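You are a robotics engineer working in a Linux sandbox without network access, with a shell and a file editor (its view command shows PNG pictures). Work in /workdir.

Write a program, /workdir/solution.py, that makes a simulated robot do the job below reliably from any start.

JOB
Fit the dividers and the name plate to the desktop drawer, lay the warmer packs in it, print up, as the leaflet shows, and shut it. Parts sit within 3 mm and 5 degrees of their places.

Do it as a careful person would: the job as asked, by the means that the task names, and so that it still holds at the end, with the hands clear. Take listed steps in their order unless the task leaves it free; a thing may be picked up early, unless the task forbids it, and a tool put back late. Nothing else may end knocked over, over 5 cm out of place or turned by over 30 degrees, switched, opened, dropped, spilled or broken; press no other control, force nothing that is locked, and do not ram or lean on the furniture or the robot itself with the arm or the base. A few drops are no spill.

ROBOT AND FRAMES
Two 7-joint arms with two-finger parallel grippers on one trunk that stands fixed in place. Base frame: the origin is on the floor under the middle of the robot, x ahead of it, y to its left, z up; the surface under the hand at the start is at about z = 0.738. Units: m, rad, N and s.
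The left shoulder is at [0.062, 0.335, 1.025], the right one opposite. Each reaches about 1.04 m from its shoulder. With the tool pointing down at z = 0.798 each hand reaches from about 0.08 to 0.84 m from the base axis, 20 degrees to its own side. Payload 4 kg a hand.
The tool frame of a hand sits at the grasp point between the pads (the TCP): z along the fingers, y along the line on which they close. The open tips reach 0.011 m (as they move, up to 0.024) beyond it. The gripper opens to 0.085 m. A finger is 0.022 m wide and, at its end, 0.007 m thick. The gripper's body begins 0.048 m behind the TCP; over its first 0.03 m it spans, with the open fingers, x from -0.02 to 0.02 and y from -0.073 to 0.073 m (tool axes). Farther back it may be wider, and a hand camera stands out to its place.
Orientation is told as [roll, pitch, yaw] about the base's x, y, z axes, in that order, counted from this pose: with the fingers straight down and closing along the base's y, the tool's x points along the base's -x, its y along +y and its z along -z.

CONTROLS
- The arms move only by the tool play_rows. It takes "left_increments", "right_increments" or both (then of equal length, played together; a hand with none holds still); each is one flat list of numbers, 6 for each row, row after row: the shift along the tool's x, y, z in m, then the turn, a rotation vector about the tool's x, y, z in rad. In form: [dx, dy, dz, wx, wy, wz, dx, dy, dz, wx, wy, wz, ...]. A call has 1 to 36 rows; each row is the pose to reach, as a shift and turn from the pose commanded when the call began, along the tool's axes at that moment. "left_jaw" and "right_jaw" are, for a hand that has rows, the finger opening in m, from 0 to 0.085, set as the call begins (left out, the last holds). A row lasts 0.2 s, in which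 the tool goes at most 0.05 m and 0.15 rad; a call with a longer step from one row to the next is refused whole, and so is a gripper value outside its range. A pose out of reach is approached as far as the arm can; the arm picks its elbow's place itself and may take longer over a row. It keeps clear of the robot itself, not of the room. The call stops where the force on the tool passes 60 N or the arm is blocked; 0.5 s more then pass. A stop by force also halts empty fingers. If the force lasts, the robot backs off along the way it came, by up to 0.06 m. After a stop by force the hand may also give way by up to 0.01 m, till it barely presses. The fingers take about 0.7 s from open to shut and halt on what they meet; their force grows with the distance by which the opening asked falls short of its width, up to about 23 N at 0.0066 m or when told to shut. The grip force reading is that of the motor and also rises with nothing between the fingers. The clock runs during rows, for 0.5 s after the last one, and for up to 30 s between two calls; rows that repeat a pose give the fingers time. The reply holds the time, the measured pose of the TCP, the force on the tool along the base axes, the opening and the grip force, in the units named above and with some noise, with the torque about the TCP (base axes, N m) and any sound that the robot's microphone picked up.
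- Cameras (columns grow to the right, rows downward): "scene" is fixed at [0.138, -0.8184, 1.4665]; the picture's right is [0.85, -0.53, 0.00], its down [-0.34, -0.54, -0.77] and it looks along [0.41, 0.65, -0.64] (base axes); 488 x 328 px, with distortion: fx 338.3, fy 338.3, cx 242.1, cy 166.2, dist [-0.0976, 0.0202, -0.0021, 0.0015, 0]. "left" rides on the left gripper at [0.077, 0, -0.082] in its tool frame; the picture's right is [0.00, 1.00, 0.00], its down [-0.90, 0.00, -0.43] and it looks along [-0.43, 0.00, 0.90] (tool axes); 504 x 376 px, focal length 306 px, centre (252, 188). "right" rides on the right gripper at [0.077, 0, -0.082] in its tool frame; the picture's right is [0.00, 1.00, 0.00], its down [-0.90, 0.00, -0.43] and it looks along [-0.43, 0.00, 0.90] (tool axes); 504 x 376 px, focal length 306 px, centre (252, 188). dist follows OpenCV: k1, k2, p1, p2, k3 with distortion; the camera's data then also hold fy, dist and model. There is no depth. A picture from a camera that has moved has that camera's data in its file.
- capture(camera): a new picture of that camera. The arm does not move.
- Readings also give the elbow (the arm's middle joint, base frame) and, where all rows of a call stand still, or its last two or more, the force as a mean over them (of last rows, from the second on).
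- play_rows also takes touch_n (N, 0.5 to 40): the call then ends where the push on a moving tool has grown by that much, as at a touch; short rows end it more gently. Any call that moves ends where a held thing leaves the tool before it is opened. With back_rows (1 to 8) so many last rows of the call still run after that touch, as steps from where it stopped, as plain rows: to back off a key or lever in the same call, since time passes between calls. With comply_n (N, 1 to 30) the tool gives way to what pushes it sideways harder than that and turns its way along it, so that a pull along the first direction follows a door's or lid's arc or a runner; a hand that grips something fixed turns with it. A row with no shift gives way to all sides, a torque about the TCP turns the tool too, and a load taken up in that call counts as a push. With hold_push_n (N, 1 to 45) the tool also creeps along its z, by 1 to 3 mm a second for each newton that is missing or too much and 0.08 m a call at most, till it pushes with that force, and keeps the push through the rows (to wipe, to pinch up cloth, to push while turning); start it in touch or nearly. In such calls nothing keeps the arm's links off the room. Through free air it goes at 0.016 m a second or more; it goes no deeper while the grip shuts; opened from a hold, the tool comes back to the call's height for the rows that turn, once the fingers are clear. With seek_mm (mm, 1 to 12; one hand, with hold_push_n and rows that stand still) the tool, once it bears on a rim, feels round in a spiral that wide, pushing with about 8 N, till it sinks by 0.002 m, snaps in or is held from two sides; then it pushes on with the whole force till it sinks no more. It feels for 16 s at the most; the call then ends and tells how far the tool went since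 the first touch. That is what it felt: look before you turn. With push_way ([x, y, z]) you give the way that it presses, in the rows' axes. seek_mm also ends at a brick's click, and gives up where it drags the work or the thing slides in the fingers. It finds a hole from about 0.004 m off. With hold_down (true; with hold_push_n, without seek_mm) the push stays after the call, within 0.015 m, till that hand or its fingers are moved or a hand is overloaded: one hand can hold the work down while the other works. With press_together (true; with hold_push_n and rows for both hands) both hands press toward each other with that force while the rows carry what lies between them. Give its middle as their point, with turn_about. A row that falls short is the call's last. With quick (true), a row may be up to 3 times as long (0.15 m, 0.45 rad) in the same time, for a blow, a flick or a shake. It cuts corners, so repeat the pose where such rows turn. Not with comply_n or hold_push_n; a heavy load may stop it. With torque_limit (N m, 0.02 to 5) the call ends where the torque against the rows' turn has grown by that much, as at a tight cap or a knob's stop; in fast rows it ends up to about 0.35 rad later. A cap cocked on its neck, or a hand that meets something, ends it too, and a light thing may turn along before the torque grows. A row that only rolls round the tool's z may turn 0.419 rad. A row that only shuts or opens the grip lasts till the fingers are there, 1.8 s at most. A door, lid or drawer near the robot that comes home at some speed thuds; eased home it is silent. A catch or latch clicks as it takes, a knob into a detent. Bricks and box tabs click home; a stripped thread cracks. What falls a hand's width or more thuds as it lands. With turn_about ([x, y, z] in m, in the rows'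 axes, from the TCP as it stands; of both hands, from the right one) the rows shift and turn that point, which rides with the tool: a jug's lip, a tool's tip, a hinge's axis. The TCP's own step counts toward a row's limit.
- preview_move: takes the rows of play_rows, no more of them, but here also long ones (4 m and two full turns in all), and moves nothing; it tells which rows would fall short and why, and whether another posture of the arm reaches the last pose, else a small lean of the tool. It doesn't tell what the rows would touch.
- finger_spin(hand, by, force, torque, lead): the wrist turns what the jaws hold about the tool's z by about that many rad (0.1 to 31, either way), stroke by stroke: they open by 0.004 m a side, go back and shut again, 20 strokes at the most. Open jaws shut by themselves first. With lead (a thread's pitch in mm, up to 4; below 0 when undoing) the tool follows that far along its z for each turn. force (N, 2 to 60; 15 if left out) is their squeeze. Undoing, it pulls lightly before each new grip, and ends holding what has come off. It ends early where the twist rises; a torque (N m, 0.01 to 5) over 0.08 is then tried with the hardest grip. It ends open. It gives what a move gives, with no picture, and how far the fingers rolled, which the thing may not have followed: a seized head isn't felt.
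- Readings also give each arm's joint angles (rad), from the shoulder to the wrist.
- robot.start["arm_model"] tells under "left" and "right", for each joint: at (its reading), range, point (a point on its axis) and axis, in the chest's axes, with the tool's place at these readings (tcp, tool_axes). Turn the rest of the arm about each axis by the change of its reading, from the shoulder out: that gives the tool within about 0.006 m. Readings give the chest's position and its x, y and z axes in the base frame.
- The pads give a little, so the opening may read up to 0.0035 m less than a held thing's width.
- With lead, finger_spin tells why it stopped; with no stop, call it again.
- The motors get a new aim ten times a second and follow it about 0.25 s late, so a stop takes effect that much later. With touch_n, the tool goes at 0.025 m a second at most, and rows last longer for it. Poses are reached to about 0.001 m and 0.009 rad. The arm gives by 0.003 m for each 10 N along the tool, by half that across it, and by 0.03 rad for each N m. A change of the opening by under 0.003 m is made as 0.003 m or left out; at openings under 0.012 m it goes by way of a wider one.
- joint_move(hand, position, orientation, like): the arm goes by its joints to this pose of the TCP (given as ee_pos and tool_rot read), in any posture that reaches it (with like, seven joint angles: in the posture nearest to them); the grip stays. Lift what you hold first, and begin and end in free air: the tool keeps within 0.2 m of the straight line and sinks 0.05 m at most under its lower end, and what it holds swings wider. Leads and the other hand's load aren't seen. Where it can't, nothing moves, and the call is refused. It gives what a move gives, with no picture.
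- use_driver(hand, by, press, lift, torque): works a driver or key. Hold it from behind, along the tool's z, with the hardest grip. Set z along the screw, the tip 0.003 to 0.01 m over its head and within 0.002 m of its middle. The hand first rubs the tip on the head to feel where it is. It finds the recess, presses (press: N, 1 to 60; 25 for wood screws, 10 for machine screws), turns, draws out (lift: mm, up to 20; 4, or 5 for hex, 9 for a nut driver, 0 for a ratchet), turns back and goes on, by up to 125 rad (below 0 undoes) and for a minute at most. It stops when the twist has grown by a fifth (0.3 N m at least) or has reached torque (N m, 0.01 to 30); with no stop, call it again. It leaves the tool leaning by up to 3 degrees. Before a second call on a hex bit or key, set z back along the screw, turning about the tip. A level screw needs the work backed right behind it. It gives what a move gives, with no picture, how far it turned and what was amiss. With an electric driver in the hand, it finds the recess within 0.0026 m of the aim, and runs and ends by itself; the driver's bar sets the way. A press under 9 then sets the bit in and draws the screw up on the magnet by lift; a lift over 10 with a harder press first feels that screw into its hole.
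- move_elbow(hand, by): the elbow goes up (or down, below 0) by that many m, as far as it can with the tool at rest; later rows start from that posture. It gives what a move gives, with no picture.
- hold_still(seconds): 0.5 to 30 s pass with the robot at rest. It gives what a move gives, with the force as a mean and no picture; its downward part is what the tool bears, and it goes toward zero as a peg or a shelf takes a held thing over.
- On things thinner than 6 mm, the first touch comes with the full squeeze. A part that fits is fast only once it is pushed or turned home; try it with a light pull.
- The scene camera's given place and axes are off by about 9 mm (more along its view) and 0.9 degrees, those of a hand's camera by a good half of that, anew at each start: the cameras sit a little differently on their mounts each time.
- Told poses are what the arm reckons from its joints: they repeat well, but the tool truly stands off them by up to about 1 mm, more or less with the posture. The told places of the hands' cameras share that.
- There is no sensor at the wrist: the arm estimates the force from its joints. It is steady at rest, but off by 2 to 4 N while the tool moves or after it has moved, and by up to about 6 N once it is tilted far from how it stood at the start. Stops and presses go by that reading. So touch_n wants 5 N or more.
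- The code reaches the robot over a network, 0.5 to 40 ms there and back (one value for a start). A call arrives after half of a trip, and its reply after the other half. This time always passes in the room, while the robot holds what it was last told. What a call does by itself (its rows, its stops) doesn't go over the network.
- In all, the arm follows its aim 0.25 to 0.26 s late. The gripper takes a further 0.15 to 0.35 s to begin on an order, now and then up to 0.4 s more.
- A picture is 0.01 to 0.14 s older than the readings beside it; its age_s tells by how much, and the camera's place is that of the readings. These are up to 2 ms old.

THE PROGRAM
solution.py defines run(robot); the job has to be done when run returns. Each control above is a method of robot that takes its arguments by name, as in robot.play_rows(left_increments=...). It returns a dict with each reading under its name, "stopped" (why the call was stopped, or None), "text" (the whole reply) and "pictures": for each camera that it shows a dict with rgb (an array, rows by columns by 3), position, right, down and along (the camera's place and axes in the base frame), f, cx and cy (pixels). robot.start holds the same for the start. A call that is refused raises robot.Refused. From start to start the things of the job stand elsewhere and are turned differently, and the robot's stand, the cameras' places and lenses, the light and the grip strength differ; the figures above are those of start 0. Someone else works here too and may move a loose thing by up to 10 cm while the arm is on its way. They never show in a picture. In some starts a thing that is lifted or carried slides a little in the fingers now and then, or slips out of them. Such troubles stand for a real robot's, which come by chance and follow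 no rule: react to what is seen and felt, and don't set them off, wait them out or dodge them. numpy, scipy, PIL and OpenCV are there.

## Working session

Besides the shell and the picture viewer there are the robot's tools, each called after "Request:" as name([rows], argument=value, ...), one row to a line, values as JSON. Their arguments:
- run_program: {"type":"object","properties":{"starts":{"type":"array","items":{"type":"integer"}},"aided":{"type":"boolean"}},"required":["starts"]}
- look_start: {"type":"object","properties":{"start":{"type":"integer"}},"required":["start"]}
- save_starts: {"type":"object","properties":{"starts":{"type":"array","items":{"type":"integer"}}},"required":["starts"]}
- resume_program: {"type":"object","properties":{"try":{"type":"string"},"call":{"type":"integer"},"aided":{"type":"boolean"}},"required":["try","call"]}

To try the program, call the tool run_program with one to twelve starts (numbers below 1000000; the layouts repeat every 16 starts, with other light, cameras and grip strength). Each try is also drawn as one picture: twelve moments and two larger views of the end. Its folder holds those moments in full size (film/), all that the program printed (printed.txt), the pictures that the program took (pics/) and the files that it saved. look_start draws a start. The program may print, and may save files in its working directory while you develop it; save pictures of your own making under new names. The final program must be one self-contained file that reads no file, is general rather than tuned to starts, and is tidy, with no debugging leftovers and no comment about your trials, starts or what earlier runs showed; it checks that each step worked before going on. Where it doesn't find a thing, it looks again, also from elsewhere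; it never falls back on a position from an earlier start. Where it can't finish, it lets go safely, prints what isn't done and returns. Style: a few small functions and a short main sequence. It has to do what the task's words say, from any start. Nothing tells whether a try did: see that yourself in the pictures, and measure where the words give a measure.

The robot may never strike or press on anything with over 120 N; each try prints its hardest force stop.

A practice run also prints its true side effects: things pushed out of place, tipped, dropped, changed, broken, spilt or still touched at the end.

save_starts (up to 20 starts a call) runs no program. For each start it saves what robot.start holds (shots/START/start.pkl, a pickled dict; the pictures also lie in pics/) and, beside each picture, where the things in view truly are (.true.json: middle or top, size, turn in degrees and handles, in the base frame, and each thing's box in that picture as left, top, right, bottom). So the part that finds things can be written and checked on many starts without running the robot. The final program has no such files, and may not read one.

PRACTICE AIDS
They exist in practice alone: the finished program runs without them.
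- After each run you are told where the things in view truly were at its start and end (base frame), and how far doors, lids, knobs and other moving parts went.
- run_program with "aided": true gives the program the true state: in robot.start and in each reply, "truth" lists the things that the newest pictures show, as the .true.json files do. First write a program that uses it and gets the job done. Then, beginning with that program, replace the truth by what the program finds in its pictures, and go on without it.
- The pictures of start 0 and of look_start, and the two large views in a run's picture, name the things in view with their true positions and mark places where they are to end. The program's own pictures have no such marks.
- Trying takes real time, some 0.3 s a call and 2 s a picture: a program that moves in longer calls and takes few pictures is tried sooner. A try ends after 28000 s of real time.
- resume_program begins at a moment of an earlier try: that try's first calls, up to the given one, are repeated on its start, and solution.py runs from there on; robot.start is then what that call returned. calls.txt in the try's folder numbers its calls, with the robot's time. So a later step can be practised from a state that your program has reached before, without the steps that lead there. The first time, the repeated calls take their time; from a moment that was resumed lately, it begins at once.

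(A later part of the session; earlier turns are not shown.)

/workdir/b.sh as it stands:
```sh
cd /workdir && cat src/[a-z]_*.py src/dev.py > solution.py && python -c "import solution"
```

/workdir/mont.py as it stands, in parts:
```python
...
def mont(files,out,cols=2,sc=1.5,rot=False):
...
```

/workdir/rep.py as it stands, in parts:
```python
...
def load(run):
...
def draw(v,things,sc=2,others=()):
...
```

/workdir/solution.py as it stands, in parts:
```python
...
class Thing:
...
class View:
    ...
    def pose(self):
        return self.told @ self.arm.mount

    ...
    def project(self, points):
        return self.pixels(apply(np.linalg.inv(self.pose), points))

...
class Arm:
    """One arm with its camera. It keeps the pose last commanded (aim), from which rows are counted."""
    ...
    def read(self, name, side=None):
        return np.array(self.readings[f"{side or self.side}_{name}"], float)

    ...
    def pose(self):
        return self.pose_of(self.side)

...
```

Request:
run_program(starts=[16,17,18,19,20,21,22,23,24,25,26,27], aided=true)

```text
start 16: the program ran to its end; ended at 724 s after 440 calls; force stops 0; side effects: none; picture: runs/019_start16/film.png
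truly, at the start (base frame, m): long divider middle [0.632, 0.156, 0.772], turned -13.0 degrees; short divider middle [0.562, 0.209, 0.772], turned -13.0 degrees; short divider middle [0.57, 0.243, 0.772], turned -13.0 degrees; short divider middle [0.578, 0.277, 0.772], turned -13.0 degrees; name plate middle [0.72, 0.228, 0.774], turned -103.0 degrees; foot warmer pack middle [0.401, -0.357, 0.766], turned -101.0 degrees; foot warmer pack middle [0.469, -0.465, 0.766], turned -102.0 degrees; foot warmer pack middle [0.559, -0.486, 0.766], turned 79.0 degrees; foot warmer pack middle [0.669, -0.422, 0.766], turned -100.0 degrees; hand warmer pack middle [0.38, -0.443, 0.766], turned -108.0 degrees; hand warmer pack middle [0.49, -0.379, 0.766], turned 74.0 degrees; hand warmer pack middle [0.579, -0.401, 0.766], turned -107.0 degrees; hand warmer pack middle [0.648, -0.508, 0.766], turned -106.0 degrees; desktop drawer middle [0.523, -0.104, 0.777], slid to 0.184 (shut 0.0, open 0.2); warmer tray middle [0.524, -0.433, 0.755], turned -104.0 degrees
truly, at the end (base frame, m): name plate middle [0.601, -0.242, 0.794], turned 78.0 degrees; warmer tray middle [0.524, -0.433, 0.755], turned -104.0 degrees; divider tray middle [0.645, 0.215, 0.759], turned -103.0 degrees
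truly, parts that move: desktop drawer slides from 0 (shut) to 200 (open) mm: 184 at the start, -0 to 200 on the way, 0 at the end

start 17: the program ran to its end; ended at 738 s after 443 calls; force stops 0; side effects: none; picture: runs/019_start17/film.png
truly, at the start (base frame, m): long divider middle [0.7, 0.279, 0.757], turned -6.0 degrees; short divider middle [0.624, 0.322, 0.757], turned -6.0 degrees; short divider middle [0.627, 0.356, 0.757], turned -6.0 degrees; short divider middle [0.631, 0.391, 0.757], turned -6.0 degrees; name plate middle [0.779, 0.362, 0.759], turned -96.0 degrees; foot warmer pack middle [0.442, -0.261, 0.751], turned -96.0 degrees; foot warmer pack middle [0.52, -0.362, 0.751], turned -97.0 degrees; foot warmer pack middle [0.611, -0.375, 0.751], turned 84.0 degrees; foot warmer pack middle [0.715, -0.302, 0.751], turned -95.0 degrees; hand warmer pack middle [0.429, -0.348, 0.751], turned -103.0 degrees; hand warmer pack middle [0.533, -0.275, 0.751], turned 79.0 degrees; hand warmer pack middle [0.624, -0.288, 0.751], turned -102.0 degrees; hand warmer pack middle [0.702, -0.389, 0.751], turned -101.0 degrees; desktop drawer middle [0.546, 0.007, 0.762], slid to 0.1883 (shut 0.0, open 0.2); warmer tray middle [0.572, -0.325, 0.74], turned -99.0 degrees; desktop drawer unit middle [0.773, -0.026, 0.771], turned -99.0 degrees
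truly, at the end (base frame, m): long divider middle [0.57, 0.004, 0.768], turned -99.0 degrees; short divider middle [0.583, 0.093, 0.768], turned -9.0 degrees; short divider middle [0.57, 0.004, 0.768], turned -9.0 degrees; short divider middle [0.557, -0.085, 0.768], turned -8.0 degrees; name plate middle [0.437, -0.098, 0.779], turned 81.0 degrees; foot warmer pack middle [0.598, -0.138, 0.762], turned -98.0 degrees; foot warmer pack middle [0.612, -0.048, 0.762], turned -99.0 degrees; foot warmer pack middle [0.626, 0.04, 0.762], turned 82.0 degrees; foot warmer pack middle [0.639, 0.131, 0.762], turned -99.0 degrees; hand warmer pack middle [0.516, -0.033, 0.762], turned -99.0 degrees; hand warmer pack middle [0.502, -0.122, 0.762], turned 81.0 degrees; hand warmer pack middle [0.53, 0.054, 0.762], turned -99.0 degrees; hand warmer pack middle [0.543, 0.145, 0.762], turned -99.0 degrees; warmer tray middle [0.572, -0.325, 0.74], turned -99.0 degrees; desktop drawer middle [0.534, 0.009, 0.762], slid to 0.2 (shut 0.0, open 0.2)
truly, parts that move: desktop drawer slides from 0 (shut) to 200 (open) mm: 188.3 at the start, 188.3 to 200 on the way, 200 at the end
Stopped: the fingers cannot get at the name plate. Not done: fit the name plate, shut the drawer.

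start 18: the program ran to its end; ended at 350 s after 210 calls; force stops 0; side effects: none; picture: runs/019_start18/film.png
truly, at the start (base frame, m): long divider middle [0.598, 0.297, 0.765], turned 17.0 degrees; short divider middle [0.511, 0.307, 0.765], turned 17.0 degrees; short divider middle [0.501, 0.341, 0.765], turned 17.0 degrees; short divider middle [0.49, 0.374, 0.765], turned 17.0 degrees; name plate middle [0.638, 0.404, 0.767], turned -73.0 degrees; foot warmer pack middle [0.49, -0.309, 0.759], turned -82.0 degrees; foot warmer pack middle [0.588, -0.39, 0.759], turned -83.0 degrees; foot warmer pack middle [0.68, -0.383, 0.759], turned 98.0 degrees; foot warmer pack middle [0.765, -0.288, 0.759], turned -81.0 degrees; hand warmer pack middle [0.497, -0.397, 0.759], turned -89.0 degrees; hand warmer pack middle [0.581, -0.302, 0.759], turned 93.0 degrees; hand warmer pack middle [0.673, -0.295, 0.759], turned -88.0 degrees; hand warmer pack middle [0.772, -0.375, 0.759], turned -87.0 degrees; desktop drawer middle [0.523, -0.009, 0.771], slid to 0.1855 (shut 0.0, open 0.2); divider tray middle [0.58, 0.355, 0.752], turned -73.0 degrees; warmer tray middle [0.631, -0.342, 0.748], turned -85.0 degrees
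truly, at the end (base frame, m): long divider middle [0.544, -0.007, 0.776], turned -84.0 degrees; short divider middle [0.535, 0.083, 0.776], turned 6.0 degrees; short divider middle [0.545, -0.007, 0.776], turned 6.0 degrees; short divider middle [0.554, -0.096, 0.776], turned 6.0 degrees; name plate middle [0.639, 0.402, 0.767], turned -73.0 degrees; foot warmer pack middle [0.49, -0.309, 0.759], turned -82.0 degrees; foot warmer pack middle [0.588, -0.39, 0.759], turned -83.0 degrees; foot warmer pack middle [0.68, -0.383, 0.759], turned 98.0 degrees; foot warmer pack middle [0.58, 0.13, 0.77], turned -83.0 degrees; hand warmer pack middle [0.497, -0.397, 0.759], turned -89.0 degrees; hand warmer pack middle [0.581, -0.302, 0.759], turned 93.0 degrees; hand warmer pack middle [0.673, -0.295, 0.759], turned -88.0 degrees; hand warmer pack middle [0.772, -0.375, 0.759], turned -87.0 degrees; desktop drawer middle [0.509, -0.01, 0.771], slid to 0.1999 (shut 0.0, open 0.2); divider tray middle [0.581, 0.352, 0.752], turned -73.0 degrees
truly, parts that move: desktop drawer slides from 0 (shut) to 200 (open) mm: 185.5 at the start, 185.5 to 200 on the way, 199.9 at the end
Stopped: the fingers cannot get at the foot warmer pack. Not done: lay a foot warmer pack, lay a foot warmer pack, lay a foot warmer pack, lay a foot warmer pack, lay a hand warmer pack, lay a hand warmer pack, lay a hand warmer pack, lay a hand warmer pack, press the dividers home, fit the name plate, shut the drawer.

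start 19: the program ran to its end; ended at 671 s after 423 calls; force stops 0; side effects: none; picture: runs/019_start19/film.png
truly, at the start (base frame, m): long divider middle [0.566, 0.344, 0.771], turned -5.0 degrees; short divider middle [0.49, 0.387, 0.771], turned -5.0 degrees; short divider middle [0.493, 0.421, 0.771], turned -5.0 degrees; short divider middle [0.497, 0.456, 0.771], turned -5.0 degrees; name plate middle [0.645, 0.427, 0.773], turned -95.0 degrees; foot warmer pack middle [0.447, -0.261, 0.765], turned -82.0 degrees; foot warmer pack middle [0.546, -0.341, 0.765], turned -83.0 degrees; foot warmer pack middle [0.638, -0.333, 0.765], turned 98.0 degrees; foot warmer pack middle [0.722, -0.238, 0.765], turned -81.0 degrees; hand warmer pack middle [0.443, -0.336, 0.765], turned -83.0 degrees; hand warmer pack middle [0.539, -0.253, 0.765], turned 93.0 degrees; hand warmer pack middle [0.63, -0.246, 0.765], turned -88.0 degrees; hand warmer pack middle [0.73, -0.326, 0.765], turned -87.0 degrees; warmer tray middle [0.588, -0.293, 0.754], turned -85.0 degrees; desktop drawer middle [0.478, 0.041, 0.777], slid to 0.2 (shut 0.0, open 0.2)
truly, at the end (base frame, m): long divider middle [0.514, 0.043, 0.782], turned -87.0 degrees; short divider middle [0.509, 0.134, 0.782], turned 4.0 degrees; short divider middle [0.514, 0.044, 0.782], turned 3.0 degrees; short divider middle [0.52, -0.046, 0.782], turned 4.0 degrees; name plate middle [0.405, -0.083, 0.793], turned 94.0 degrees; foot warmer pack middle [0.571, -0.088, 0.776], turned -87.0 degrees; foot warmer pack middle [0.567, 0.003, 0.776], turned -87.0 degrees; foot warmer pack middle [0.56, 0.092, 0.776], turned 93.0 degrees; foot warmer pack middle [0.555, 0.182, 0.776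], turned -86.0 degrees; hand warmer pack middle [0.475, -0.094, 0.776], turned -87.0 degrees; hand warmer pack middle [0.47, -0.004, 0.776], turned 94.0 degrees; hand warmer pack middle [0.464, 0.086, 0.776], turned -87.0 degrees; hand warmer pack middle [0.457, 0.176, 0.776], turned -86.0 degrees; warmer tray middle [0.588, -0.293, 0.754], turned -85.0 degrees; desktop drawer middle [0.478, 0.041, 0.777], slid to 0.1999 (shut 0.0, open 0.2)
truly, parts that move: desktop drawer slides from 0 (shut) to 200 (open) mm: 200 at the start, 199.2 to 200 on the way, 199.9 at the end
Stopped: the fingers cannot get at the name plate. Not done: fit the name plate, shut the drawer.

start 20: the program ran to its end; ended at 785 s after 488 calls; force stops 0; side effects: none; picture: runs/019_start20/film.png
truly, at the start (base frame, m): long divider middle [0.541, 0.336, 0.771], turned 17.0 degrees; short divider middle [0.454, 0.347, 0.771], turned 17.0 degrees; short divider middle [0.444, 0.38, 0.771], turned 17.0 degrees; short divider middle [0.434, 0.414, 0.771], turned 17.0 degrees; name plate middle [0.583, 0.442, 0.773], turned -73.0 degrees; foot warmer pack middle [0.508, -0.24, 0.765], turned -71.0 degrees; foot warmer pack middle [0.62, -0.299, 0.765], turned -72.0 degrees; foot warmer pack middle [0.709, -0.274, 0.765], turned 109.0 degrees; foot warmer pack middle [0.773, -0.165, 0.765], turned -70.0 degrees; hand warmer pack middle [0.532, -0.324, 0.765], turned -78.0 degrees; hand warmer pack middle [0.596, -0.215, 0.765], turned 104.0 degrees; hand warmer pack middle [0.685, -0.19, 0.765], turned -77.0 degrees; hand warmer pack middle [0.797, -0.249, 0.765], turned -76.0 degrees; desktop drawer middle [0.508, 0.063, 0.776], slid to 0.1767 (shut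 0.0, open 0.2); divider tray middle [0.524, 0.393, 0.758], turned -73.0 degrees; warmer tray middle [0.653, -0.245, 0.754], turned -74.0 degrees
truly, at the end (base frame, m): name plate middle [0.63, -0.029, 0.793], turned -76.0 degrees; divider tray middle [0.525, 0.39, 0.758], turned -73.0 degrees; warmer tray middle [0.653, -0.245, 0.754], turned -74.0 degrees
truly, parts that move: desktop drawer slides from 0 (shut) to 200 (open) mm: 176.7 at the start, -0 to 200 on the way, 0 at the end

start 21: the program ran to its end; ended at 736 s after 442 calls; force stops 0; side effects: none; picture: runs/019_start21/film.png
truly, at the start (base frame, m): long divider middle [0.538, 0.266, 0.755], turned -3.0 degrees; short divider middle [0.461, 0.306, 0.755], turned -3.0 degrees; short divider middle [0.463, 0.341, 0.755], turned -3.0 degrees; short divider middle [0.465, 0.376, 0.755], turned -3.0 degrees; name plate middle [0.614, 0.352, 0.757], turned -93.0 degrees; foot warmer pack middle [0.453, -0.324, 0.749], turned -84.0 degrees; foot warmer pack middle [0.55, -0.407, 0.749], turned -85.0 degrees; foot warmer pack middle [0.642, -0.401, 0.749], turned 96.0 degrees; foot warmer pack middle [0.729, -0.308, 0.749], turned -83.0 degrees; hand warmer pack middle [0.458, -0.412, 0.749], turned -91.0 degrees; hand warmer pack middle [0.545, -0.319, 0.749], turned 91.0 degrees; hand warmer pack middle [0.637, -0.313, 0.749], turned -90.0 degrees; hand warmer pack middle [0.734, -0.396, 0.749], turned -89.0 degrees; desktop drawer middle [0.5, -0.04, 0.76], slid to 0.1882 (shut 0.0, open 0.2); desktop drawer unit middle [0.729, -0.027, 0.769], turned -87.0 degrees; warmer tray middle [0.593, -0.36, 0.738], turned -87.0 degrees
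truly, at the end (base frame, m): name plate middle [0.615, -0.154, 0.777], turned 93.0 degrees; divider tray middle [0.542, 0.326, 0.742], turned -93.0 degrees; warmer tray middle [0.593, -0.36, 0.738], turned -87.0 degrees
truly, parts that move: desktop drawer slides from 0 (shut) to 200 (open) mm: 188.2 at the start, -0 to 200 on the way, 0 at the end

start 22: the program ran to its end; ended at 700 s after 425 calls; force stops 0; side effects: none; picture: runs/019_start22/film.png
truly, at the start (base frame, m): long divider middle [0.61, 0.303, 0.76], turned -6.0 degrees; short divider middle [0.534, 0.347, 0.76], turned -6.0 degrees; short divider middle [0.538, 0.381, 0.76], turned -6.0 degrees; short divider middle [0.542, 0.416, 0.76], turned -6.0 degrees; name plate middle [0.689, 0.385, 0.762], turned -96.0 degrees; foot warmer pack middle [0.432, -0.317, 0.754], turned -85.0 degrees; foot warmer pack middle [0.527, -0.402, 0.754], turned -86.0 degrees; foot warmer pack middle [0.619, -0.399, 0.754], turned 95.0 degrees; foot warmer pack middle [0.708, -0.308, 0.754], turned -84.0 degrees; hand warmer pack middle [0.435, -0.405, 0.754], turned -92.0 degrees; hand warmer pack middle [0.524, -0.314, 0.754], turned 90.0 degrees; hand warmer pack middle [0.616, -0.311, 0.754], turned -91.0 degrees; hand warmer pack middle [0.711, -0.396, 0.754], turned -90.0 degrees; warmer tray middle [0.571, -0.357, 0.743], turned -88.0 degrees; desktop drawer middle [0.504, -0.002, 0.765], slid to 0.1851 (shut 0.0, open 0.2); desktop drawer unit middle [0.73, -0.004, 0.774], turned -91.0 degrees
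truly, at the end (base frame, m): long divider middle [0.724, -0.004, 0.771], turned -91.0 degrees; short divider middle [0.725, 0.085, 0.771], turned -1.0 degrees; short divider middle [0.724, -0.004, 0.771], turned -1.0 degrees; short divider middle [0.723, -0.095, 0.771], turned -1.0 degrees; name plate middle [0.607, -0.124, 0.782], turned 89.0 degrees; foot warmer pack middle [0.773, -0.139, 0.765], turned -91.0 degrees; foot warmer pack middle [0.772, -0.049, 0.765], turned -91.0 degrees; foot warmer pack middle [0.774, 0.04, 0.765], turned 89.0 degrees; hand warmer pack middle [0.676, -0.138, 0.765], turned -91.0 degrees; hand warmer pack middle [0.678, -0.048, 0.765], turned 89.0 degrees; hand warmer pack middle [0.678, 0.041, 0.765], turned -91.0 degrees; warmer tray middle [0.572, -0.357, 0.743], turned -88.0 degrees; divider tray middle [0.616, 0.363, 0.747], turned -96.0 degrees
truly, parts that move: desktop drawer slides from 0 (shut) to 200 (open) mm: 185.1 at the start, -0 to 200 on the way, 0.1 at the end

start 23: the program ran to its end; ended at 677 s after 417 calls; force stops 0; side effects: none; picture: runs/019_start23/film.png
truly, at the start (base frame, m): long divider middle [0.586, 0.401, 0.755], turned 11.0 degrees; short divider middle [0.501, 0.42, 0.755], turned 11.0 degrees; short divider middle [0.495, 0.455, 0.755], turned 11.0 degrees; short divider middle [0.489, 0.489, 0.755], turned 11.0 degrees; name plate middle [0.639, 0.502, 0.757], turned -79.0 degrees; foot warmer pack middle [0.504, -0.173, 0.749], turned -82.0 degrees; foot warmer pack middle [0.604, -0.251, 0.749], turned -83.0 degrees; foot warmer pack middle [0.696, -0.243, 0.749], turned 98.0 degrees; foot warmer pack middle [0.779, -0.146, 0.749], turned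 -81.0 degrees; hand warmer pack middle [0.513, -0.26, 0.749], turned -89.0 degrees; hand warmer pack middle [0.596, -0.164, 0.749], turned 93.0 degrees; hand warmer pack middle [0.687, -0.155, 0.749], turned -88.0 degrees; hand warmer pack middle [0.787, -0.234, 0.749], turned -87.0 degrees; desktop drawer middle [0.536, 0.115, 0.761], slid to 0.1949 (shut 0.0, open 0.2); warmer tray middle [0.646, -0.203, 0.738], turned -85.0 degrees; divider tray middle [0.575, 0.459, 0.742], turned -79.0 degrees
truly, at the end (base frame, m): long divider middle [0.567, 0.119, 0.766], turned -84.0 degrees; short divider middle [0.558, 0.208, 0.766], turned 6.0 degrees; short divider middle [0.567, 0.119, 0.766], turned 6.0 degrees; short divider middle [0.576, 0.029, 0.766], turned 6.0 degrees; name plate middle [0.534, 0.101, 0.781], turned 136.0 degrees; foot warmer pack middle [0.63, -0.011, 0.76], turned -84.0 degrees; foot warmer pack middle [0.62, 0.079, 0.76], turned -84.0 degrees; foot warmer pack middle [0.611, 0.169, 0.76], turned 95.0 degrees; foot warmer pack middle [0.601, 0.259, 0.76], turned -84.0 degrees; hand warmer pack middle [0.533, -0.021, 0.76], turned -84.0 degrees; hand warmer pack middle [0.523, 0.069, 0.76], turned 96.0 degrees; hand warmer pack middle [0.514, 0.159, 0.76], turned -84.0 degrees; hand warmer pack middle [0.505, 0.249, 0.76], turned -85.0 degrees; divider tray middle [0.575, 0.46, 0.742], turned -79.0 degrees; warmer tray middle [0.646, -0.203, 0.738], turned -85.0 degrees; desktop drawer middle [0.532, 0.115, 0.761], slid to 0.1994 (shut 0.0, open 0.2)
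truly, parts that move: desktop drawer slides from 0 (shut) to 200 (open) mm: 194.9 at the start, 194.9 to 200 on the way, 199.4 at the end
Stopped: the name plate is not in its stand. Not done: fit the name plate, shut the drawer.

start 24: the program ran to its end; ended at 792 s after 503 calls; force stops 0; side effects: none; picture: runs/019_start24/film.png
truly, at the start (base frame, m): long divider middle [0.576, 0.434, 0.766], turned 10.0 degrees; short divider middle [0.491, 0.454, 0.766], turned 10.0 degrees; short divider middle [0.485, 0.489, 0.766], turned 10.0 degrees; short divider middle [0.479, 0.523, 0.766], turned 10.0 degrees; name plate middle [0.629, 0.535, 0.768], turned -80.0 degrees; foot warmer pack middle [0.531, -0.139, 0.76], turned -76.0 degrees; foot warmer pack middle [0.637, -0.209, 0.76], turned -77.0 degrees; foot warmer pack middle [0.728, -0.192, 0.76], turned 104.0 degrees; foot warmer pack middle [0.802, -0.088, 0.76], turned -75.0 degrees; hand warmer pack middle [0.547, -0.226, 0.76], turned -83.0 degrees; hand warmer pack middle [0.621, -0.122, 0.76], turned 99.0 degrees; hand warmer pack middle [0.712, -0.105, 0.76], turned -82.0 degrees; hand warmer pack middle [0.818, -0.175, 0.76], turned -81.0 degrees; desktop drawer middle [0.53, 0.15, 0.771], slid to 0.1943 (shut 0.0, open 0.2); divider tray middle [0.566, 0.493, 0.753], turned -80.0 degrees; warmer tray middle [0.674, -0.157, 0.749], turned -79.0 degrees
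truly, at the end (base frame, m): long divider middle [0.754, 0.197, 0.777], turned -78.0 degrees; short divider middle [0.736, 0.285, 0.777], turned 12.0 degrees; short divider middle [0.754, 0.197, 0.777], turned 12.0 degrees; short divider middle [0.773, 0.109, 0.777], turned 12.0 degrees; name plate middle [0.665, 0.056, 0.788], turned 102.0 degrees; foot warmer pack middle [0.831, 0.074, 0.771], turned -78.0 degrees; foot warmer pack middle [0.813, 0.163, 0.771], turned -78.0 degrees; foot warmer pack middle [0.794, 0.251, 0.771], turned 102.0 degrees; hand warmer pack middle [0.717, 0.143, 0.771], turned -78.0 degrees; hand warmer pack middle [0.737, 0.055, 0.771], turned 102.0 degrees; divider tray middle [0.565, 0.494, 0.753], turned -80.0 degrees; desktop drawer middle [0.72, 0.19, 0.771], slid to 0.0 (shut 0.0, open 0.2)
truly, parts that move: desktop drawer slides from 0 (shut) to 200 (open) mm: 194.3 at the start, -0 to 200 on the way, 0 at the end

start 25: the program ran to its end; ended at 846 s after 534 calls; force stops 0; side effects: none; picture: runs/019_start25/film.png
truly, at the start (base frame, m): long divider middle [0.678, 0.258, 0.766], turned -8.0 degrees; short divider middle [0.603, 0.303, 0.766], turned -8.0 degrees; short divider middle [0.608, 0.338, 0.766], turned -8.0 degrees; short divider middle [0.612, 0.373, 0.766], turned -8.0 degrees; name plate middle [0.759, 0.338, 0.768], turned -98.0 degrees; foot warmer pack middle [0.414, -0.236, 0.76], turned -98.0 degrees; foot warmer pack middle [0.487, -0.34, 0.76], turned -99.0 degrees; foot warmer pack middle [0.577, -0.358, 0.76], turned 82.0 degrees; foot warmer pack middle [0.789, -0.298, 0.754], turned 167.0 degrees; hand warmer pack middle [0.397, -0.322, 0.76], turned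 -105.0 degrees; hand warmer pack middle [0.504, -0.254, 0.76], turned 77.0 degrees; hand warmer pack middle [0.594, -0.272, 0.76], turned -104.0 degrees; hand warmer pack middle [0.794, -0.436, 0.754], turned 6.0 degrees; warmer tray middle [0.541, -0.306, 0.749], turned -101.0 degrees; desktop drawer middle [0.521, 0.02, 0.771], slid to 0.1916 (shut 0.0, open 0.2)
truly, at the end (base frame, m): long divider middle [0.548, 0.016, 0.777], turned -100.0 degrees; short divider middle [0.564, 0.104, 0.777], turned -10.0 degrees; short divider middle [0.548, 0.015, 0.777], turned -10.0 degrees; short divider middle [0.533, -0.074, 0.777], turned -10.0 degrees; name plate middle [0.759, 0.338, 0.768], turned -98.0 degrees; foot warmer pack middle [0.588, -0.037, 0.771], turned -100.0 degrees; foot warmer pack middle [0.604, 0.053, 0.771], turned -100.0 degrees; foot warmer pack middle [0.619, 0.142, 0.771], turned 80.0 degrees; foot warmer pack middle [0.573, -0.126, 0.771], turned 80.0 degrees; hand warmer pack middle [0.478, -0.11, 0.771], turned -100.0 degrees; hand warmer pack middle [0.493, -0.02, 0.771], turned 80.0 degrees; hand warmer pack middle [0.523, 0.158, 0.771], turned -100.0 degrees; hand warmer pack middle [0.508, 0.068, 0.771], turned 80.0 degrees; desktop drawer middle [0.513, 0.021, 0.771], slid to 0.2 (shut 0.0, open 0.2); divider tray middle [0.686, 0.318, 0.753], turned -98.0 degrees
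truly, parts that move: desktop drawer slides from 0 (shut) to 200 (open) mm: 191.6 at the start, 191.6 to 200 on the way, 200 at the end
Stopped: the right hand does not get to [ 0.354 -0.032  1.073]. Not done: lay a hand warmer pack, press the dividers home, fit the name plate, shut the drawer.

start 26: the program ran to its end; ended at 708 s after 430 calls; force stops 0; side effects: none; picture: runs/019_start26/film.png
truly, at the start (base frame, m): long divider middle [0.601, 0.25, 0.758], turned -9.0 degrees; short divider middle [0.528, 0.297, 0.758], turned -9.0 degrees; short divider middle [0.533, 0.332, 0.758], turned -9.0 degrees; short divider middle [0.539, 0.366, 0.758], turned -9.0 degrees; name plate middle [0.684, 0.328, 0.76], turned -99.0 degrees; foot warmer pack middle [0.392, -0.274, 0.752], turned -93.0 degrees; foot warmer pack middle [0.474, -0.372, 0.752], turned -94.0 degrees; foot warmer pack middle [0.565, -0.382, 0.752], turned 87.0 degrees; foot warmer pack middle [0.666, -0.304, 0.752], turned -92.0 degrees; hand warmer pack middle [0.382, -0.362, 0.752], turned -100.0 degrees; hand warmer pack middle [0.483, -0.284, 0.752], turned 82.0 degrees; hand warmer pack middle [0.575, -0.294, 0.752], turned -99.0 degrees; hand warmer pack middle [0.669, -0.377, 0.752], turned 84.0 degrees; warmer tray middle [0.524, -0.333, 0.741], turned -96.0 degrees; desktop drawer middle [0.486, 0.001, 0.764], slid to 0.1934 (shut 0.0, open 0.2); desktop drawer unit middle [0.719, -0.028, 0.772], turned -97.0 degrees
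truly, at the end (base frame, m): long divider middle [0.515, -0.002, 0.769], turned -97.0 degrees; short divider middle [0.527, 0.088, 0.769], turned -7.0 degrees; short divider middle [0.515, -0.002, 0.769], turned -7.0 degrees; short divider middle [0.504, -0.091, 0.769], turned -7.0 degrees; name plate middle [0.384, -0.107, 0.78], turned 83.0 degrees; foot warmer pack middle [0.546, -0.142, 0.763], turned -97.0 degrees; foot warmer pack middle [0.557, -0.053, 0.763], turned -97.0 degrees; foot warmer pack middle [0.569, 0.036, 0.763], turned 83.0 degrees; foot warmer pack middle [0.58, 0.127, 0.763], turned -97.0 degrees; hand warmer pack middle [0.462, -0.04, 0.763], turned -97.0 degrees; hand warmer pack middle [0.45, -0.13, 0.763], turned 83.0 degrees; hand warmer pack middle [0.473, 0.049, 0.763], turned -97.0 degrees; hand warmer pack middle [0.485, 0.138, 0.763], turned 83.0 degrees; warmer tray middle [0.524, -0.333, 0.741], turned -96.0 degrees; desktop drawer middle [0.48, 0.002, 0.764], slid to 0.1999 (shut 0.0, open 0.2)
truly, parts that move: desktop drawer slides from 0 (shut) to 200 (open) mm: 193.4 at the start, 193.4 to 200 on the way, 199.9 at the end
Stopped: the name plate is not in its stand. Not done: fit the name plate, shut the drawer.

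start 27: the program ran to its end; ended at 679 s after 433 calls; force stops 0; side effects: none; picture: runs/019_start27/film.png
truly, at the start (base frame, m): long divider middle [0.623, 0.322, 0.758], turned -14.0 degrees; short divider middle [0.555, 0.376, 0.758], turned -14.0 degrees; short divider middle [0.563, 0.41, 0.758], turned -14.0 degrees; short divider middle [0.572, 0.444, 0.758], turned -14.0 degrees; name plate middle [0.714, 0.392, 0.76], turned -104.0 degrees; foot warmer pack middle [0.389, -0.215, 0.752], turned -93.0 degrees; foot warmer pack middle [0.472, -0.312, 0.752], turned -94.0 degrees; foot warmer pack middle [0.564, -0.321, 0.752], turned 87.0 degrees; foot warmer pack middle [0.664, -0.243, 0.752], turned -92.0 degrees; hand warmer pack middle [0.381, -0.303, 0.752], turned -100.0 degrees; hand warmer pack middle [0.481, -0.225, 0.752], turned 82.0 degrees; hand warmer pack middle [0.573, -0.234, 0.752], turned -99.0 degrees; hand warmer pack middle [0.752, -0.356, 0.748], turned -139.0 degrees; desktop drawer middle [0.503, 0.062, 0.763], slid to 0.182 (shut 0.0, open 0.2); warmer tray middle [0.522, -0.273, 0.741], turned -96.0 degrees; desktop drawer unit middle [0.724, 0.031, 0.772], turned -98.0 degrees
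truly, at the end (base frame, m): long divider middle [0.521, 0.06, 0.769], turned -98.0 degrees; short divider middle [0.533, 0.149, 0.769], turned -8.0 degrees; short divider middle [0.521, 0.06, 0.769], turned -8.0 degrees; short divider middle [0.508, -0.029, 0.769], turned -8.0 degrees; name plate middle [0.714, 0.392, 0.76], turned -104.0 degrees; foot warmer pack middle [0.549, -0.08, 0.763], turned -98.0 degrees; foot warmer pack middle [0.563, 0.009, 0.763], turned -98.0 degrees; foot warmer pack middle [0.577, 0.098, 0.763], turned 82.0 degrees; foot warmer pack middle [0.588, 0.187, 0.763], turned -98.0 degrees; hand warmer pack middle [0.479, 0.112, 0.763], turned -98.0 degrees; hand warmer pack middle [0.468, 0.023, 0.763], turned 82.0 degrees; hand warmer pack middle [0.493, 0.201, 0.763], turned -98.0 degrees; hand warmer pack middle [0.752, -0.357, 0.748], turned -140.0 degrees; desktop drawer middle [0.485, 0.065, 0.763], slid to 0.2 (shut 0.0, open 0.2); divider tray middle [0.638, 0.381, 0.745], turned -104.0 degrees; desktop drawer unit middle [0.724, 0.031, 0.772], turned -98.0 degrees
truly, parts that move: desktop drawer slides from 0 (shut) to 200 (open) mm: 182 at the start, 182 to 200 on the way, 200 at the end
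Stopped: no hand warmer pack is to be seen. Not done: lay a hand warmer pack, press the dividers home, fit the name plate, shut the drawer.
```

```bash
cd /workdir; python ev.py
```

```text
019_start16 calls 441 placed 13 worst foot warmer pack [1.8 0.3 1.1] yaw 1 tilt 1 open 0.0000
   348 travel>rise>move: heard: thud stopped in row 5 (right hand): the held thing left the tool; the commanded pose is now the measured one
    349 RETRY lay_pack it slipped out of the fingers
019_start17 calls 444 placed 13 worst hand warmer pack [ 2.5 -1.1  1.1] yaw 1 tilt 0 open 0.2000
    409 RETRY fit_part the name plate does not sit in its place
    432 RETRY fit_part the fingers cannot get at the name plate
    P: Stopped: the fingers cannot get at the name plate. Not done: fit the name plate, shut the drawer.
019_start18 calls 211 placed 5 worst foot warmer pack [ 1.9 -4.1  0.1] yaw 1 tilt 1 open 0.1999
   191 lay_pack>take>slide: stopped in row 5 (right hand): the held thing left the tool; the commanded pose is now the measured one
    181 RETRY lay_pack the foot warmer pack does not lie in its place
    192 RETRY lay_pack it slipped out of the fingers
    197 RETRY lay_pack the fingers cannot get at the foot warmer pack
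    199 RETRY lay_pack the fingers cannot get at the foot warmer pack
    201 RETRY lay_pack the fingers cannot get at the foot warmer pack
    203 RETRY lay_pack the fingers cannot get at the foot warmer pack
    P: Stopped: the fingers cannot get at the foot warmer pack. Not done: lay a foot warmer pack, lay a foot warmer pack, lay a foot warmer pack, lay a foot warmer pack, lay a hand warmer pack, lay a hand warmer pack, lay a hand warmer pack, lay a hand warmer pack, press the dividers home, fit the name pla
019_start19 calls 424 placed 13 worst foot warmer pack [2.7 1.8 0.1] yaw 1 tilt 1 open 0.1999
   91 fit_part>take>slide: stopped in row 5 (left hand): the held thing left the tool; the commanded pose is now the measured one
    92 RETRY fit_part it slipped out of the fingers
    408 RETRY fit_part the name plate does not sit in its place
    412 RETRY fit_part the fingers cannot get at the name plate
    P: Stopped: the fingers cannot get at the name plate. Not done: fit the name plate, shut the drawer.
019_start20 calls 489 placed 13 worst hand warmer pack [1.  1.4 1.1] yaw 1 tilt 0 open 0.0000
   317 travel>rise>move: stopped in row 5 (right hand): the held thing left the tool; the commanded pose is now the measured one
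    69 RETRY fit_part the long divider does not sit in its place
    303 RETRY lay_pack the hand warmer pack is not where it was
    318 RETRY lay_pack it slipped out of the fingers
019_start21 calls 443 placed 13 worst hand warmer pack [0.9 1.4 1.1] yaw 1 tilt 0 open 0.0000
   381 press_dividers>press_home>slide: stopped in row 14 (left hand): the force on the tool changed by as much as was asked; the commanded pose now lies on the row's line, as far along as the tool got
   393 press_dividers>press_home>slide: stopped in row 14 (right hand): the force on the tool changed by as much as was asked; the commanded pose now lies on the row's line, as far along as the tool got
    218 RETRY lay_pack the foot warmer pack is not where it was
019_start22 calls 426 placed 13 worst hand warmer pack [2.4 0.9 1.1] yaw 1 tilt 0 open 0.0001
019_start23 calls 418 placed 12 worst foot warmer pack [-0.8  0.9  0.1] yaw 1 tilt 0 open 0.1994
   202 persist>lay_pack>slide: stopped in row 14 (right hand): the force on the tool changed by as much as was asked; the commanded pose now lies on the row's line, as far along as the tool got
   401 fit_part>travel>move: stopped in row 20 (left hand): the held thing left the tool; the commanded pose is now the measured one
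    402 RETRY fit_part it slipped out of the fingers
    406 RETRY fit_part the name plate is not in its stand
    P: Stopped: the name plate is not in its stand. Not done: fit the name plate, shut the drawer.
019_start24 calls 504 placed 13 worst hand warmer pack [ 2.7 -0.2  1.1] yaw 0 tilt 0 open 0.0000
   117 <genexpr>>slide: stopped in row 7 (left hand): the force on the tool changed by as much as was asked; the commanded pose now lies on the row's line, as far along as the tool got
   123 <genexpr>>slide: stopped in row 7 (left hand): the force on the tool changed by as much as was asked; the commanded pose now lies on the row's line, as far along as the tool got
   139 fit_part>insert>slide: stopped in row 6 (left hand): the force on the tool changed by as much as was asked; the commanded pose now lies on the row's line, as far along as the tool got
   213 lay_pack>take>slide: stopped in row 5 (right hand): the held thing left the tool; the commanded pose is now the measured one
   233 persist>lay_pack>slide: stopped in row 14 (right hand): the force on the tool changed by as much as was asked; the commanded pose now lies on the row's line, as far along as the tool got
    119 RETRY insert
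    125 RETRY insert
    132 RETRY insert
    144 RETRY fit_part the short divider does not sit in its place
    214 RETRY lay_pack it slipped out of the fingers
    333 RETRY lay_pack the hand warmer pack is not where it was
019_start25 calls 535 placed 12 worst foot warmer pack [0.2 2.3 1.1] yaw 0 tilt 2 open 0.2000
   408 take>locate_pack>move: right hand out of reach, approached as far as the arm can: row 3 (row 3: joint 4 at its end (1 is at the shoulder); short by 0.018 m and 0.0 rad)
   409 take>locate_pack>move: right hand out of reach, approached as far as the arm can: row 1 (row 1: joint 4 at its end (1 is at the shoulder); short by 0.005 m and 0.0 rad)
   410 take>locate_pack>move: right hand out of reach, approached as far as the arm can: row 1 (row 1: joint 4 at its end (1 is at the shoulder); short by 0.005 m and 0.0 rad)
   411 take>locate_pack>move: right hand out of reach, approached as far as the arm can: row 1 (row 1: joint 4 at its end (1 is at the shoulder); short by 0.005 m and 0.0 rad)
   507 view_drawer>travel>move: right hand out of reach, approached as far as the arm can: row 3 (row 3: joint 1 at its end (1 is at the shoulder); short by 0.009 m and 0.017 rad)
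   508 view_drawer>travel>move: right hand out of reach, approached as far as the arm can: row 1 (row 1: joint 1 at its end (1 is at the shoulder); short by 0.01 m and 0.035 rad)
   509 view_drawer>travel>move: right hand out of reach, approached as far as the arm can: row 1 (row 1: joint 1 at its end (1 is at the shoulder); short by 0.01 m and 0.035 rad)
   510 view_drawer>travel>move: right hand out of reach, approached as far as the arm can: row 1 (row 1: joint 1 at its end (1 is at the shoulder); short by 0.01 m and 0.035 rad)
   511 view_drawer>travel>move: right hand out of reach, approached as far as the arm can: row 3 (row 3: joint 1 at its end (1 is at the shoulder); short by 0.019 m and 0.017 rad)
   512 view_drawer>travel>move: right hand out of reach, approached as far as the arm can: row 3 (row 3: joint 1 at its end (1 is at the shoulder); short by 0.021 m and 0.017 rad)
   513 view_drawer>travel>move: right hand out of reach, approached as far as the arm can: row 2 (row 2: joint 1 at its end (1 is at the shoulder); short by 0.008 m and 0.017 rad)
   514 view_drawer>travel>move: right hand out of reach, approached as far as the arm can: row 2 (row 2: joint 1 at its end (1 is at the shoulder); short by 0.007 m and 0.017 rad)
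    316 RETRY lay_pack the hand warmer pack is not to be seen in the fingers
    340 RETRY lay_pack the hand warmer pack is not to be seen in the fingers
    364 RETRY lay_pack the hand warmer pack is not to be seen in the fingers
    387 RETRY lay_pack the hand warmer pack is not to be seen in the fingers
    412 RETRY lay_pack the right hand does not get to [ 0.839 -0.424  0.85 ]
    511 RETRY lay_pack the right hand does not get to [0.481 0.027 0.979]
    515 RETRY lay_pack the right hand does not get to [ 0.449 -0.041  1.073]
    519 RETRY lay_pack the right hand does not get to [ 0.42  -0.038  1.073]
    523 RETRY lay_pack the right hand does not get to [ 0.394 -0.036  1.073]
    527 RETRY lay_pack the right hand does not get to [ 0.375 -0.034  1.073]
    531 RETRY lay_pack the right hand does not get to [ 0.354 -0.032  1.073]
    535 CRASH Trouble('the right hand does not get to [ 0.336 -0.031  1.013]') run>run>run>view_drawer>travel>move 594
    P: Stopped: the right hand does not get to [ 0.354 -0.032  1.073]. Not done: lay a hand warmer pack, press the dividers home, fit the name plate, shut the drawer.
019_start26 calls 431 placed 13 worst short divider [0.3 1.3 0.1] yaw 0 tilt 0 open 0.1999
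   427 view_drawer>travel>move: left hand out of reach, approached as far as the arm can: row 17 (row 17: the arm would meet the robot's body; short by 0.012 m and 0.122 rad)
   428 view_drawer>travel>move: left hand out of reach, approached as far as the arm can: row 2 (row 2: the arm would meet the robot's body; short by 0.008 m and 0.087 rad)
   429 view_drawer>travel>move: left hand out of reach, approached as far as the arm can: row 2 (row 2: the arm would meet the robot's body; short by 0.008 m and 0.087 rad)
   430 view_drawer>travel>move: left hand out of reach, approached as far as the arm can: row 2 (row 2: the arm would meet the robot's body; short by 0.008 m and 0.087 rad)
    413 RETRY fit_part the name plate does not sit in its place
    417 RETRY fit_part the name plate is not in its stand
    431 CRASH Trouble('the left hand does not get to [ 0.201 -0.08   0.959]') run>run>run>view_drawer>travel>move 594
    P: Stopped: the name plate is not in its stand. Not done: fit the name plate, shut the drawer.
019_start27 calls 434 placed 11 worst foot warmer pack [2.5 0.6 1.1] yaw 0 tilt 1 open 0.2000
    222 RETRY lay_pack the foot warmer pack is not where it was
    371 RETRY lay_pack no hand warmer pack is to be seen
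    383 RETRY lay_pack no hand warmer pack is to be seen
    395 RETRY lay_pack no hand warmer pack is to be seen
    407 RETRY lay_pack no hand warmer pack is to be seen
    421 RETRY lay_pack no hand warmer pack is to be seen
    434 RETRY lay_pack no hand warmer pack is to be seen
    P: Stopped: no hand warmer pack is to be seen. Not done: lay a hand warmer pack, press the dividers home, fit the name plate, shut the drawer.
```

```bash
cd /workdir && grep -h "SEATED" runs/019_*/notes.txt | awk '{print}' | sort -k3,3 | cut -c1-90 | column -c 200; sed -n '/^10[0-9] grip/,/^160/p' runs/019_start24/notes.txt | cut -c1-150 | head -50
```

```text
109 grip 0.0041 (33.9) (0.1 -0.2 1.6)
115 measure drawer left (0.878 0.851) [0.4 0.3 -0.0 0.0 0.0 -0.3] [0.4 0.4 0.0 0.0 0.0 -0.3]
116 side 0.8635 [1.6 -1.9 -0.8 -1.5 -5.7 3.2]
116 in hand 0.8309 [-9.3 0.6 -0.2 -10.0 5.8 -0.8]
119 entered 0.9534 [-0.3 0.2 6.8 -0.0 -73.2 0.0] [-5.7 -1.0 9.4 4.0 -3.2 -6.7] (-2.2 -1.3 -1.7)
119 RETRY insert
122 measure drawer left (0.796 0.746) [1.4 0.1 0.1 0.0 0.0 0.9] [1.4 0.1 0.1 0.0 0.0 0.9]
123 side 0.8713 [1.1 -2.1 -0.8 -1.3 -5.9 2.4]
123 in hand 0.5288 [-10.5 -0.0 3.7 0.1 -51.2 0.1]
125 entered 0.4027 [-0.2 0.1 0.3 -0.0 -60.1 0.0] [-3.2 -1.0 37.4 -3.4 -45.4 0.6] (0.5 -1.2 -0.6)
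125 RETRY insert
128 measure drawer left (0.686 0.643) [-1.5 -0.2 -0.1 0.0 0.0 1.3] [-1.5 -0.2 -0.1 0.0 0.0 1.2]
129 side 0.8327 [2.5 -1.8 -0.7 -1.0 -5.9 1.2]
129 in hand 0.428 [-11.8 0.2 -0.5 -10.6 57.9 -2.5]
132 entered 0.41 [0.1 0.0 0.3 0.0 -55.4 -0.0] [-0.2 -0.1 0.3 -1.6 4.8 -4.7] (-0.9 -0.9 1.4)
132 RETRY insert
135 measure drawer left (0.683 0.552) [-1.2 -0.7 0.1 0.0 0.0 -0.8] [-1.2 -3.2 0.0 0.0 0.0 -1.7]
136 side 0.7865 [3.5 -1.3 -0.6 -1.9 -7.0 0.2]
136 in hand 0.4671 [-11.1 0.1 0.6 1.8 54.3 -1.3]
139 entered 0.3208 [0.0 0.1 0.2 0.0 -20.1 -0.0] [-0.1 0.2 0.7 -1.1 -0.0 -0.2] (0.1 -0.2 0.9)
140 down [-0.1 -2.5 18.1 -1.2 -14.0 1.8] (-0.9 -0.5 0.3)
144 measure drawer left (0.799 0.75) [0.2 0.0 -0.2 0.0 0.0 1.5] [0.2 0.0 -0.2 0.0 0.0 1.5]
144 SEATED short divider 0.5547 [-0.2 -0.9 25.8 -3.8 -186.8 -13.5]
144 RETRY fit_part the short divider does not sit in its place
148 part 0.9281
151 part 0.8525
151 located short divider [0.0 -0.2 0.0 0.0 0.0 -6.0] (-0 0 0) 0.018
153 part 0.8165
153 located short divider [-0.0 -0.4 0.1 0.0 0.0 12.1] (-0 0 0) 0.018
156 grip 0.0041 (34.2) (0 0.6 -0.6)
162 measure drawer left (0.882 0.84) [1.9 0.8 0.1 0.0 0.0 -2.1] [1.9 0.7 0.0 0.0 0.0 -2.1]
163 side 0.8733 [1.5 -2.0 -1.0 -1.0 -5.6 2.7]
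163 in hand 0.9094 [1.5 0.3 7.6 3.2 -218.2 1.9]
166 entered 0.9432 [-0.3 0.1 -0.2 -0.0 -7.1 0.0] [0.0 0.1 -0.2 -0.5 -0.2 0.7] (0 -1.4 0.9)
167 down [0.2 -0.5 0.5 -0.5 6.8 0.7] (0.9 0 3.5)
171 measure drawer left (0.852 0.794) [0.1 -0.0 -0.0 0.0 0.0 0.3] [-0.6 -0.2 0.6 0.0 0.0 1.1]
171 SEATED short divider 0.9676 [-0.6 -0.3 0.6 1.0 -0.4 0.3]
175 part 1
178 part 1
178 located short divider [-0.0 0.7 0.2 0.0 0.0 0.0] (-0 0 0) 0.018
180 part 0.9545
180 located short divider [0.0 0.2 0.2 0.0 0.0 1.3] (-0 0 0) 0.018
183 grip 0.0041 (33.4) (-0.8 0.4 0.1)
189 measure drawer left (0.87 0.824) [0.3 -0.4 -0.0 0.0 0.0 -0.3] [0.3 -0.4 -0.0 0.0 0.0 -0.4]
190 side 0.8564 [1.0 -1.8 -0.6 0.1 -5.5 1.5]
190 in hand 0.9513 [0.4 0.5 -0.3 -8.9 -0.2 -1.2]
193 entered 0.9266 [-0.2 0.1 0.4 0.0 -1.5 -0.0] [0.0 0.3 0.3 -1.9 -0.2 1.1] (2.3 -0.1 0.1)
194 down [-0.1 0.3 0.1 -1.9 -2.2 -0.9] (0.4 -1.4 1.1)
198 measure drawer left (0.868 0.817) [0.1 0.1 -0.1 0.0 0.0 0.3] [0.1 0.1 -0.1 0.0 0.0 0.3]
198 SEATED short divider 0.9535 [-0.3 0.3 0.0 4.0 -0.3 0.8]bash: column: command not found
```

```bash
cd /workdir && cat > src/dev2.py <<'E'

_FITS = []
_look = Arm.look
def _look2(self):
    v = _look(self); v.call = len(_REC.log) - 1
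    return v
Arm.look = _look2
def _sh(t):
    n = [k for k, v in globals().items() if v is t.shape and k.isupper()]
    return (t.name, n[0] if n else None, None if t.pose is None else t.pose.copy())
_depth = [0]
def _wrapfit(name):
    f = globals()[name]
    def g(thing, views, *a, **k):
        before = _sh(thing); _depth[0] += 1; t0 = _tm.process_time()
        try: share = f(thing, views, *a, **k)
        finally: _depth[0] -= 1
        if not _depth[0]:
            n = 2 if name == 'search' else 1
            _FITS.append(dict(at=len(_REC.log), kind=name, before=before, after=thing.pose.copy(), share=share, args=a[:n],
                              others=[_sh(t) for t in (a[n] if len(a) > n else k.get('others', ()))], secs=_tm.process_time() - t0,
                              views=[(v.call, v.told.copy(), v.arm.mount.copy()) for v in views], by=_sys._getframe(1).f_code.co_name))
        return share
    globals()[name] = g
_wrapfit('fit'); _wrapfit('search')
_run3 = run
def run(robot):
    try: _run3(robot)
    finally: _pk.dump(_FITS, open('fits.pkl', 'wb'))
E
cat b.sh; sed -i 's#src/dev.py#src/dev.py src/dev2.py#' b.sh
cat > replay.py <<'E'
import sys,os,pickle,tempfile,shutil
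from multiprocessing import Pool
def one(r):
    d=f'/workdir/runs/{r}'; log=pickle.load(open(d+'/log.pkl','rb')); it=iter(log[1:])
    class R:
        start=log[0][2]; Refused=RuntimeError
        def __getattr__(s,n):
            def f(**k):
                e=next(it); assert e[0]==n; return e[2]
            return f
    t=tempfile.mkdtemp(); os.chdir(t); g={}
    exec(compile(open(d+'/solution.py').read()+open('/workdir/src/dev2.py').read(),'sol','exec'),g); g['run'](R())
    shutil.copy('fits.pkl',d); same=open('notes.txt').read()==open(d+'/notes.txt').read(); os.chdir('/workdir'); shutil.rmtree(t); return r,same
print(Pool(2).map(one,[r for r in sorted(os.listdir('runs')) if r.startswith(sys.argv[1])]))
E
time OMP_NUM_THREADS=1 OPENBLAS_NUM_THREADS=1 python replay.py 019
cat >> t4.py <<'E'
class Run:
    def __init__(s,r):
        s.name=r; s.log,s.arms,V=load(r); s.V={v.call:v for v in V}; s.fits=pickle.load(open(f'runs/{r}/fits.pkl','rb'))
    def thing(s,t): return Thing(t[0],globals()[t[1]],t[2].copy())
    def get(s,f):
        vs=[]
        for c,told,m in f['views']: v=s.V[c]; v.told=told; v.arm.mount=m; vs.append(v)
        return s.thing(f['before']),vs,[s.thing(t) for t in f['others']]
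    def sel(s,by,lo=0,hi=9999): return [f for f in s.fits if f['by']==by and lo<=f['at']<=hi]
    def show(s,f,sc=1.5,crop=None,pose=None):
        t,vs,o=s.get(f); t.pose=f['after'] if pose is None else pose; out=[]
        for v in vs:
            im=draw(v,[t],sc,o)
            if crop:
                c=(v.project(t.pose[:3,3])*sc).astype(int); h,w=im.shape[:2]; x=int(np.clip(c[0]-crop[0]//2,0,w-crop[0])); y=int(np.clip(c[1]-crop[1]//2,0,h-crop[1]))
                im=im[y:y+crop[1],x:x+crop[0]].copy(); cv2.putText(im,f'{s.name[9:]} {v.call}',(5,36),0,0.55,(0,255,255),1)
            out.append(im)
        return out
E
cat > t24.py <<'E'
from t4 import *
R=Run('019_start24'); ims=[]
for f in R.sel('insert',116,119): ims+=R.show(f,1.6)
ims+=R.show(R.sel('insert',190,190)[0],1.6)[1:]
mont(ims,'my/b3.png',2,1)
print(sum(f['secs'] for f in R.fits))
E
python t24.py
```

```text
cd /workdir && cat src/[a-z]_*.py src/dev.py > solution.py && python -c "import solution"
[('019_start16', True), ('019_start17', True), ('019_start18', True), ('019_start19', True), ('019_start20', True), ('019_start21', True), ('019_start22', True), ('019_start23', True), ('019_start24', True), ('019_start25', True), ('019_start26', True), ('019_start27', True)]
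58.188924729000234
real	5m14.518s
user	9m59.731s
sys	0m15.202s
```

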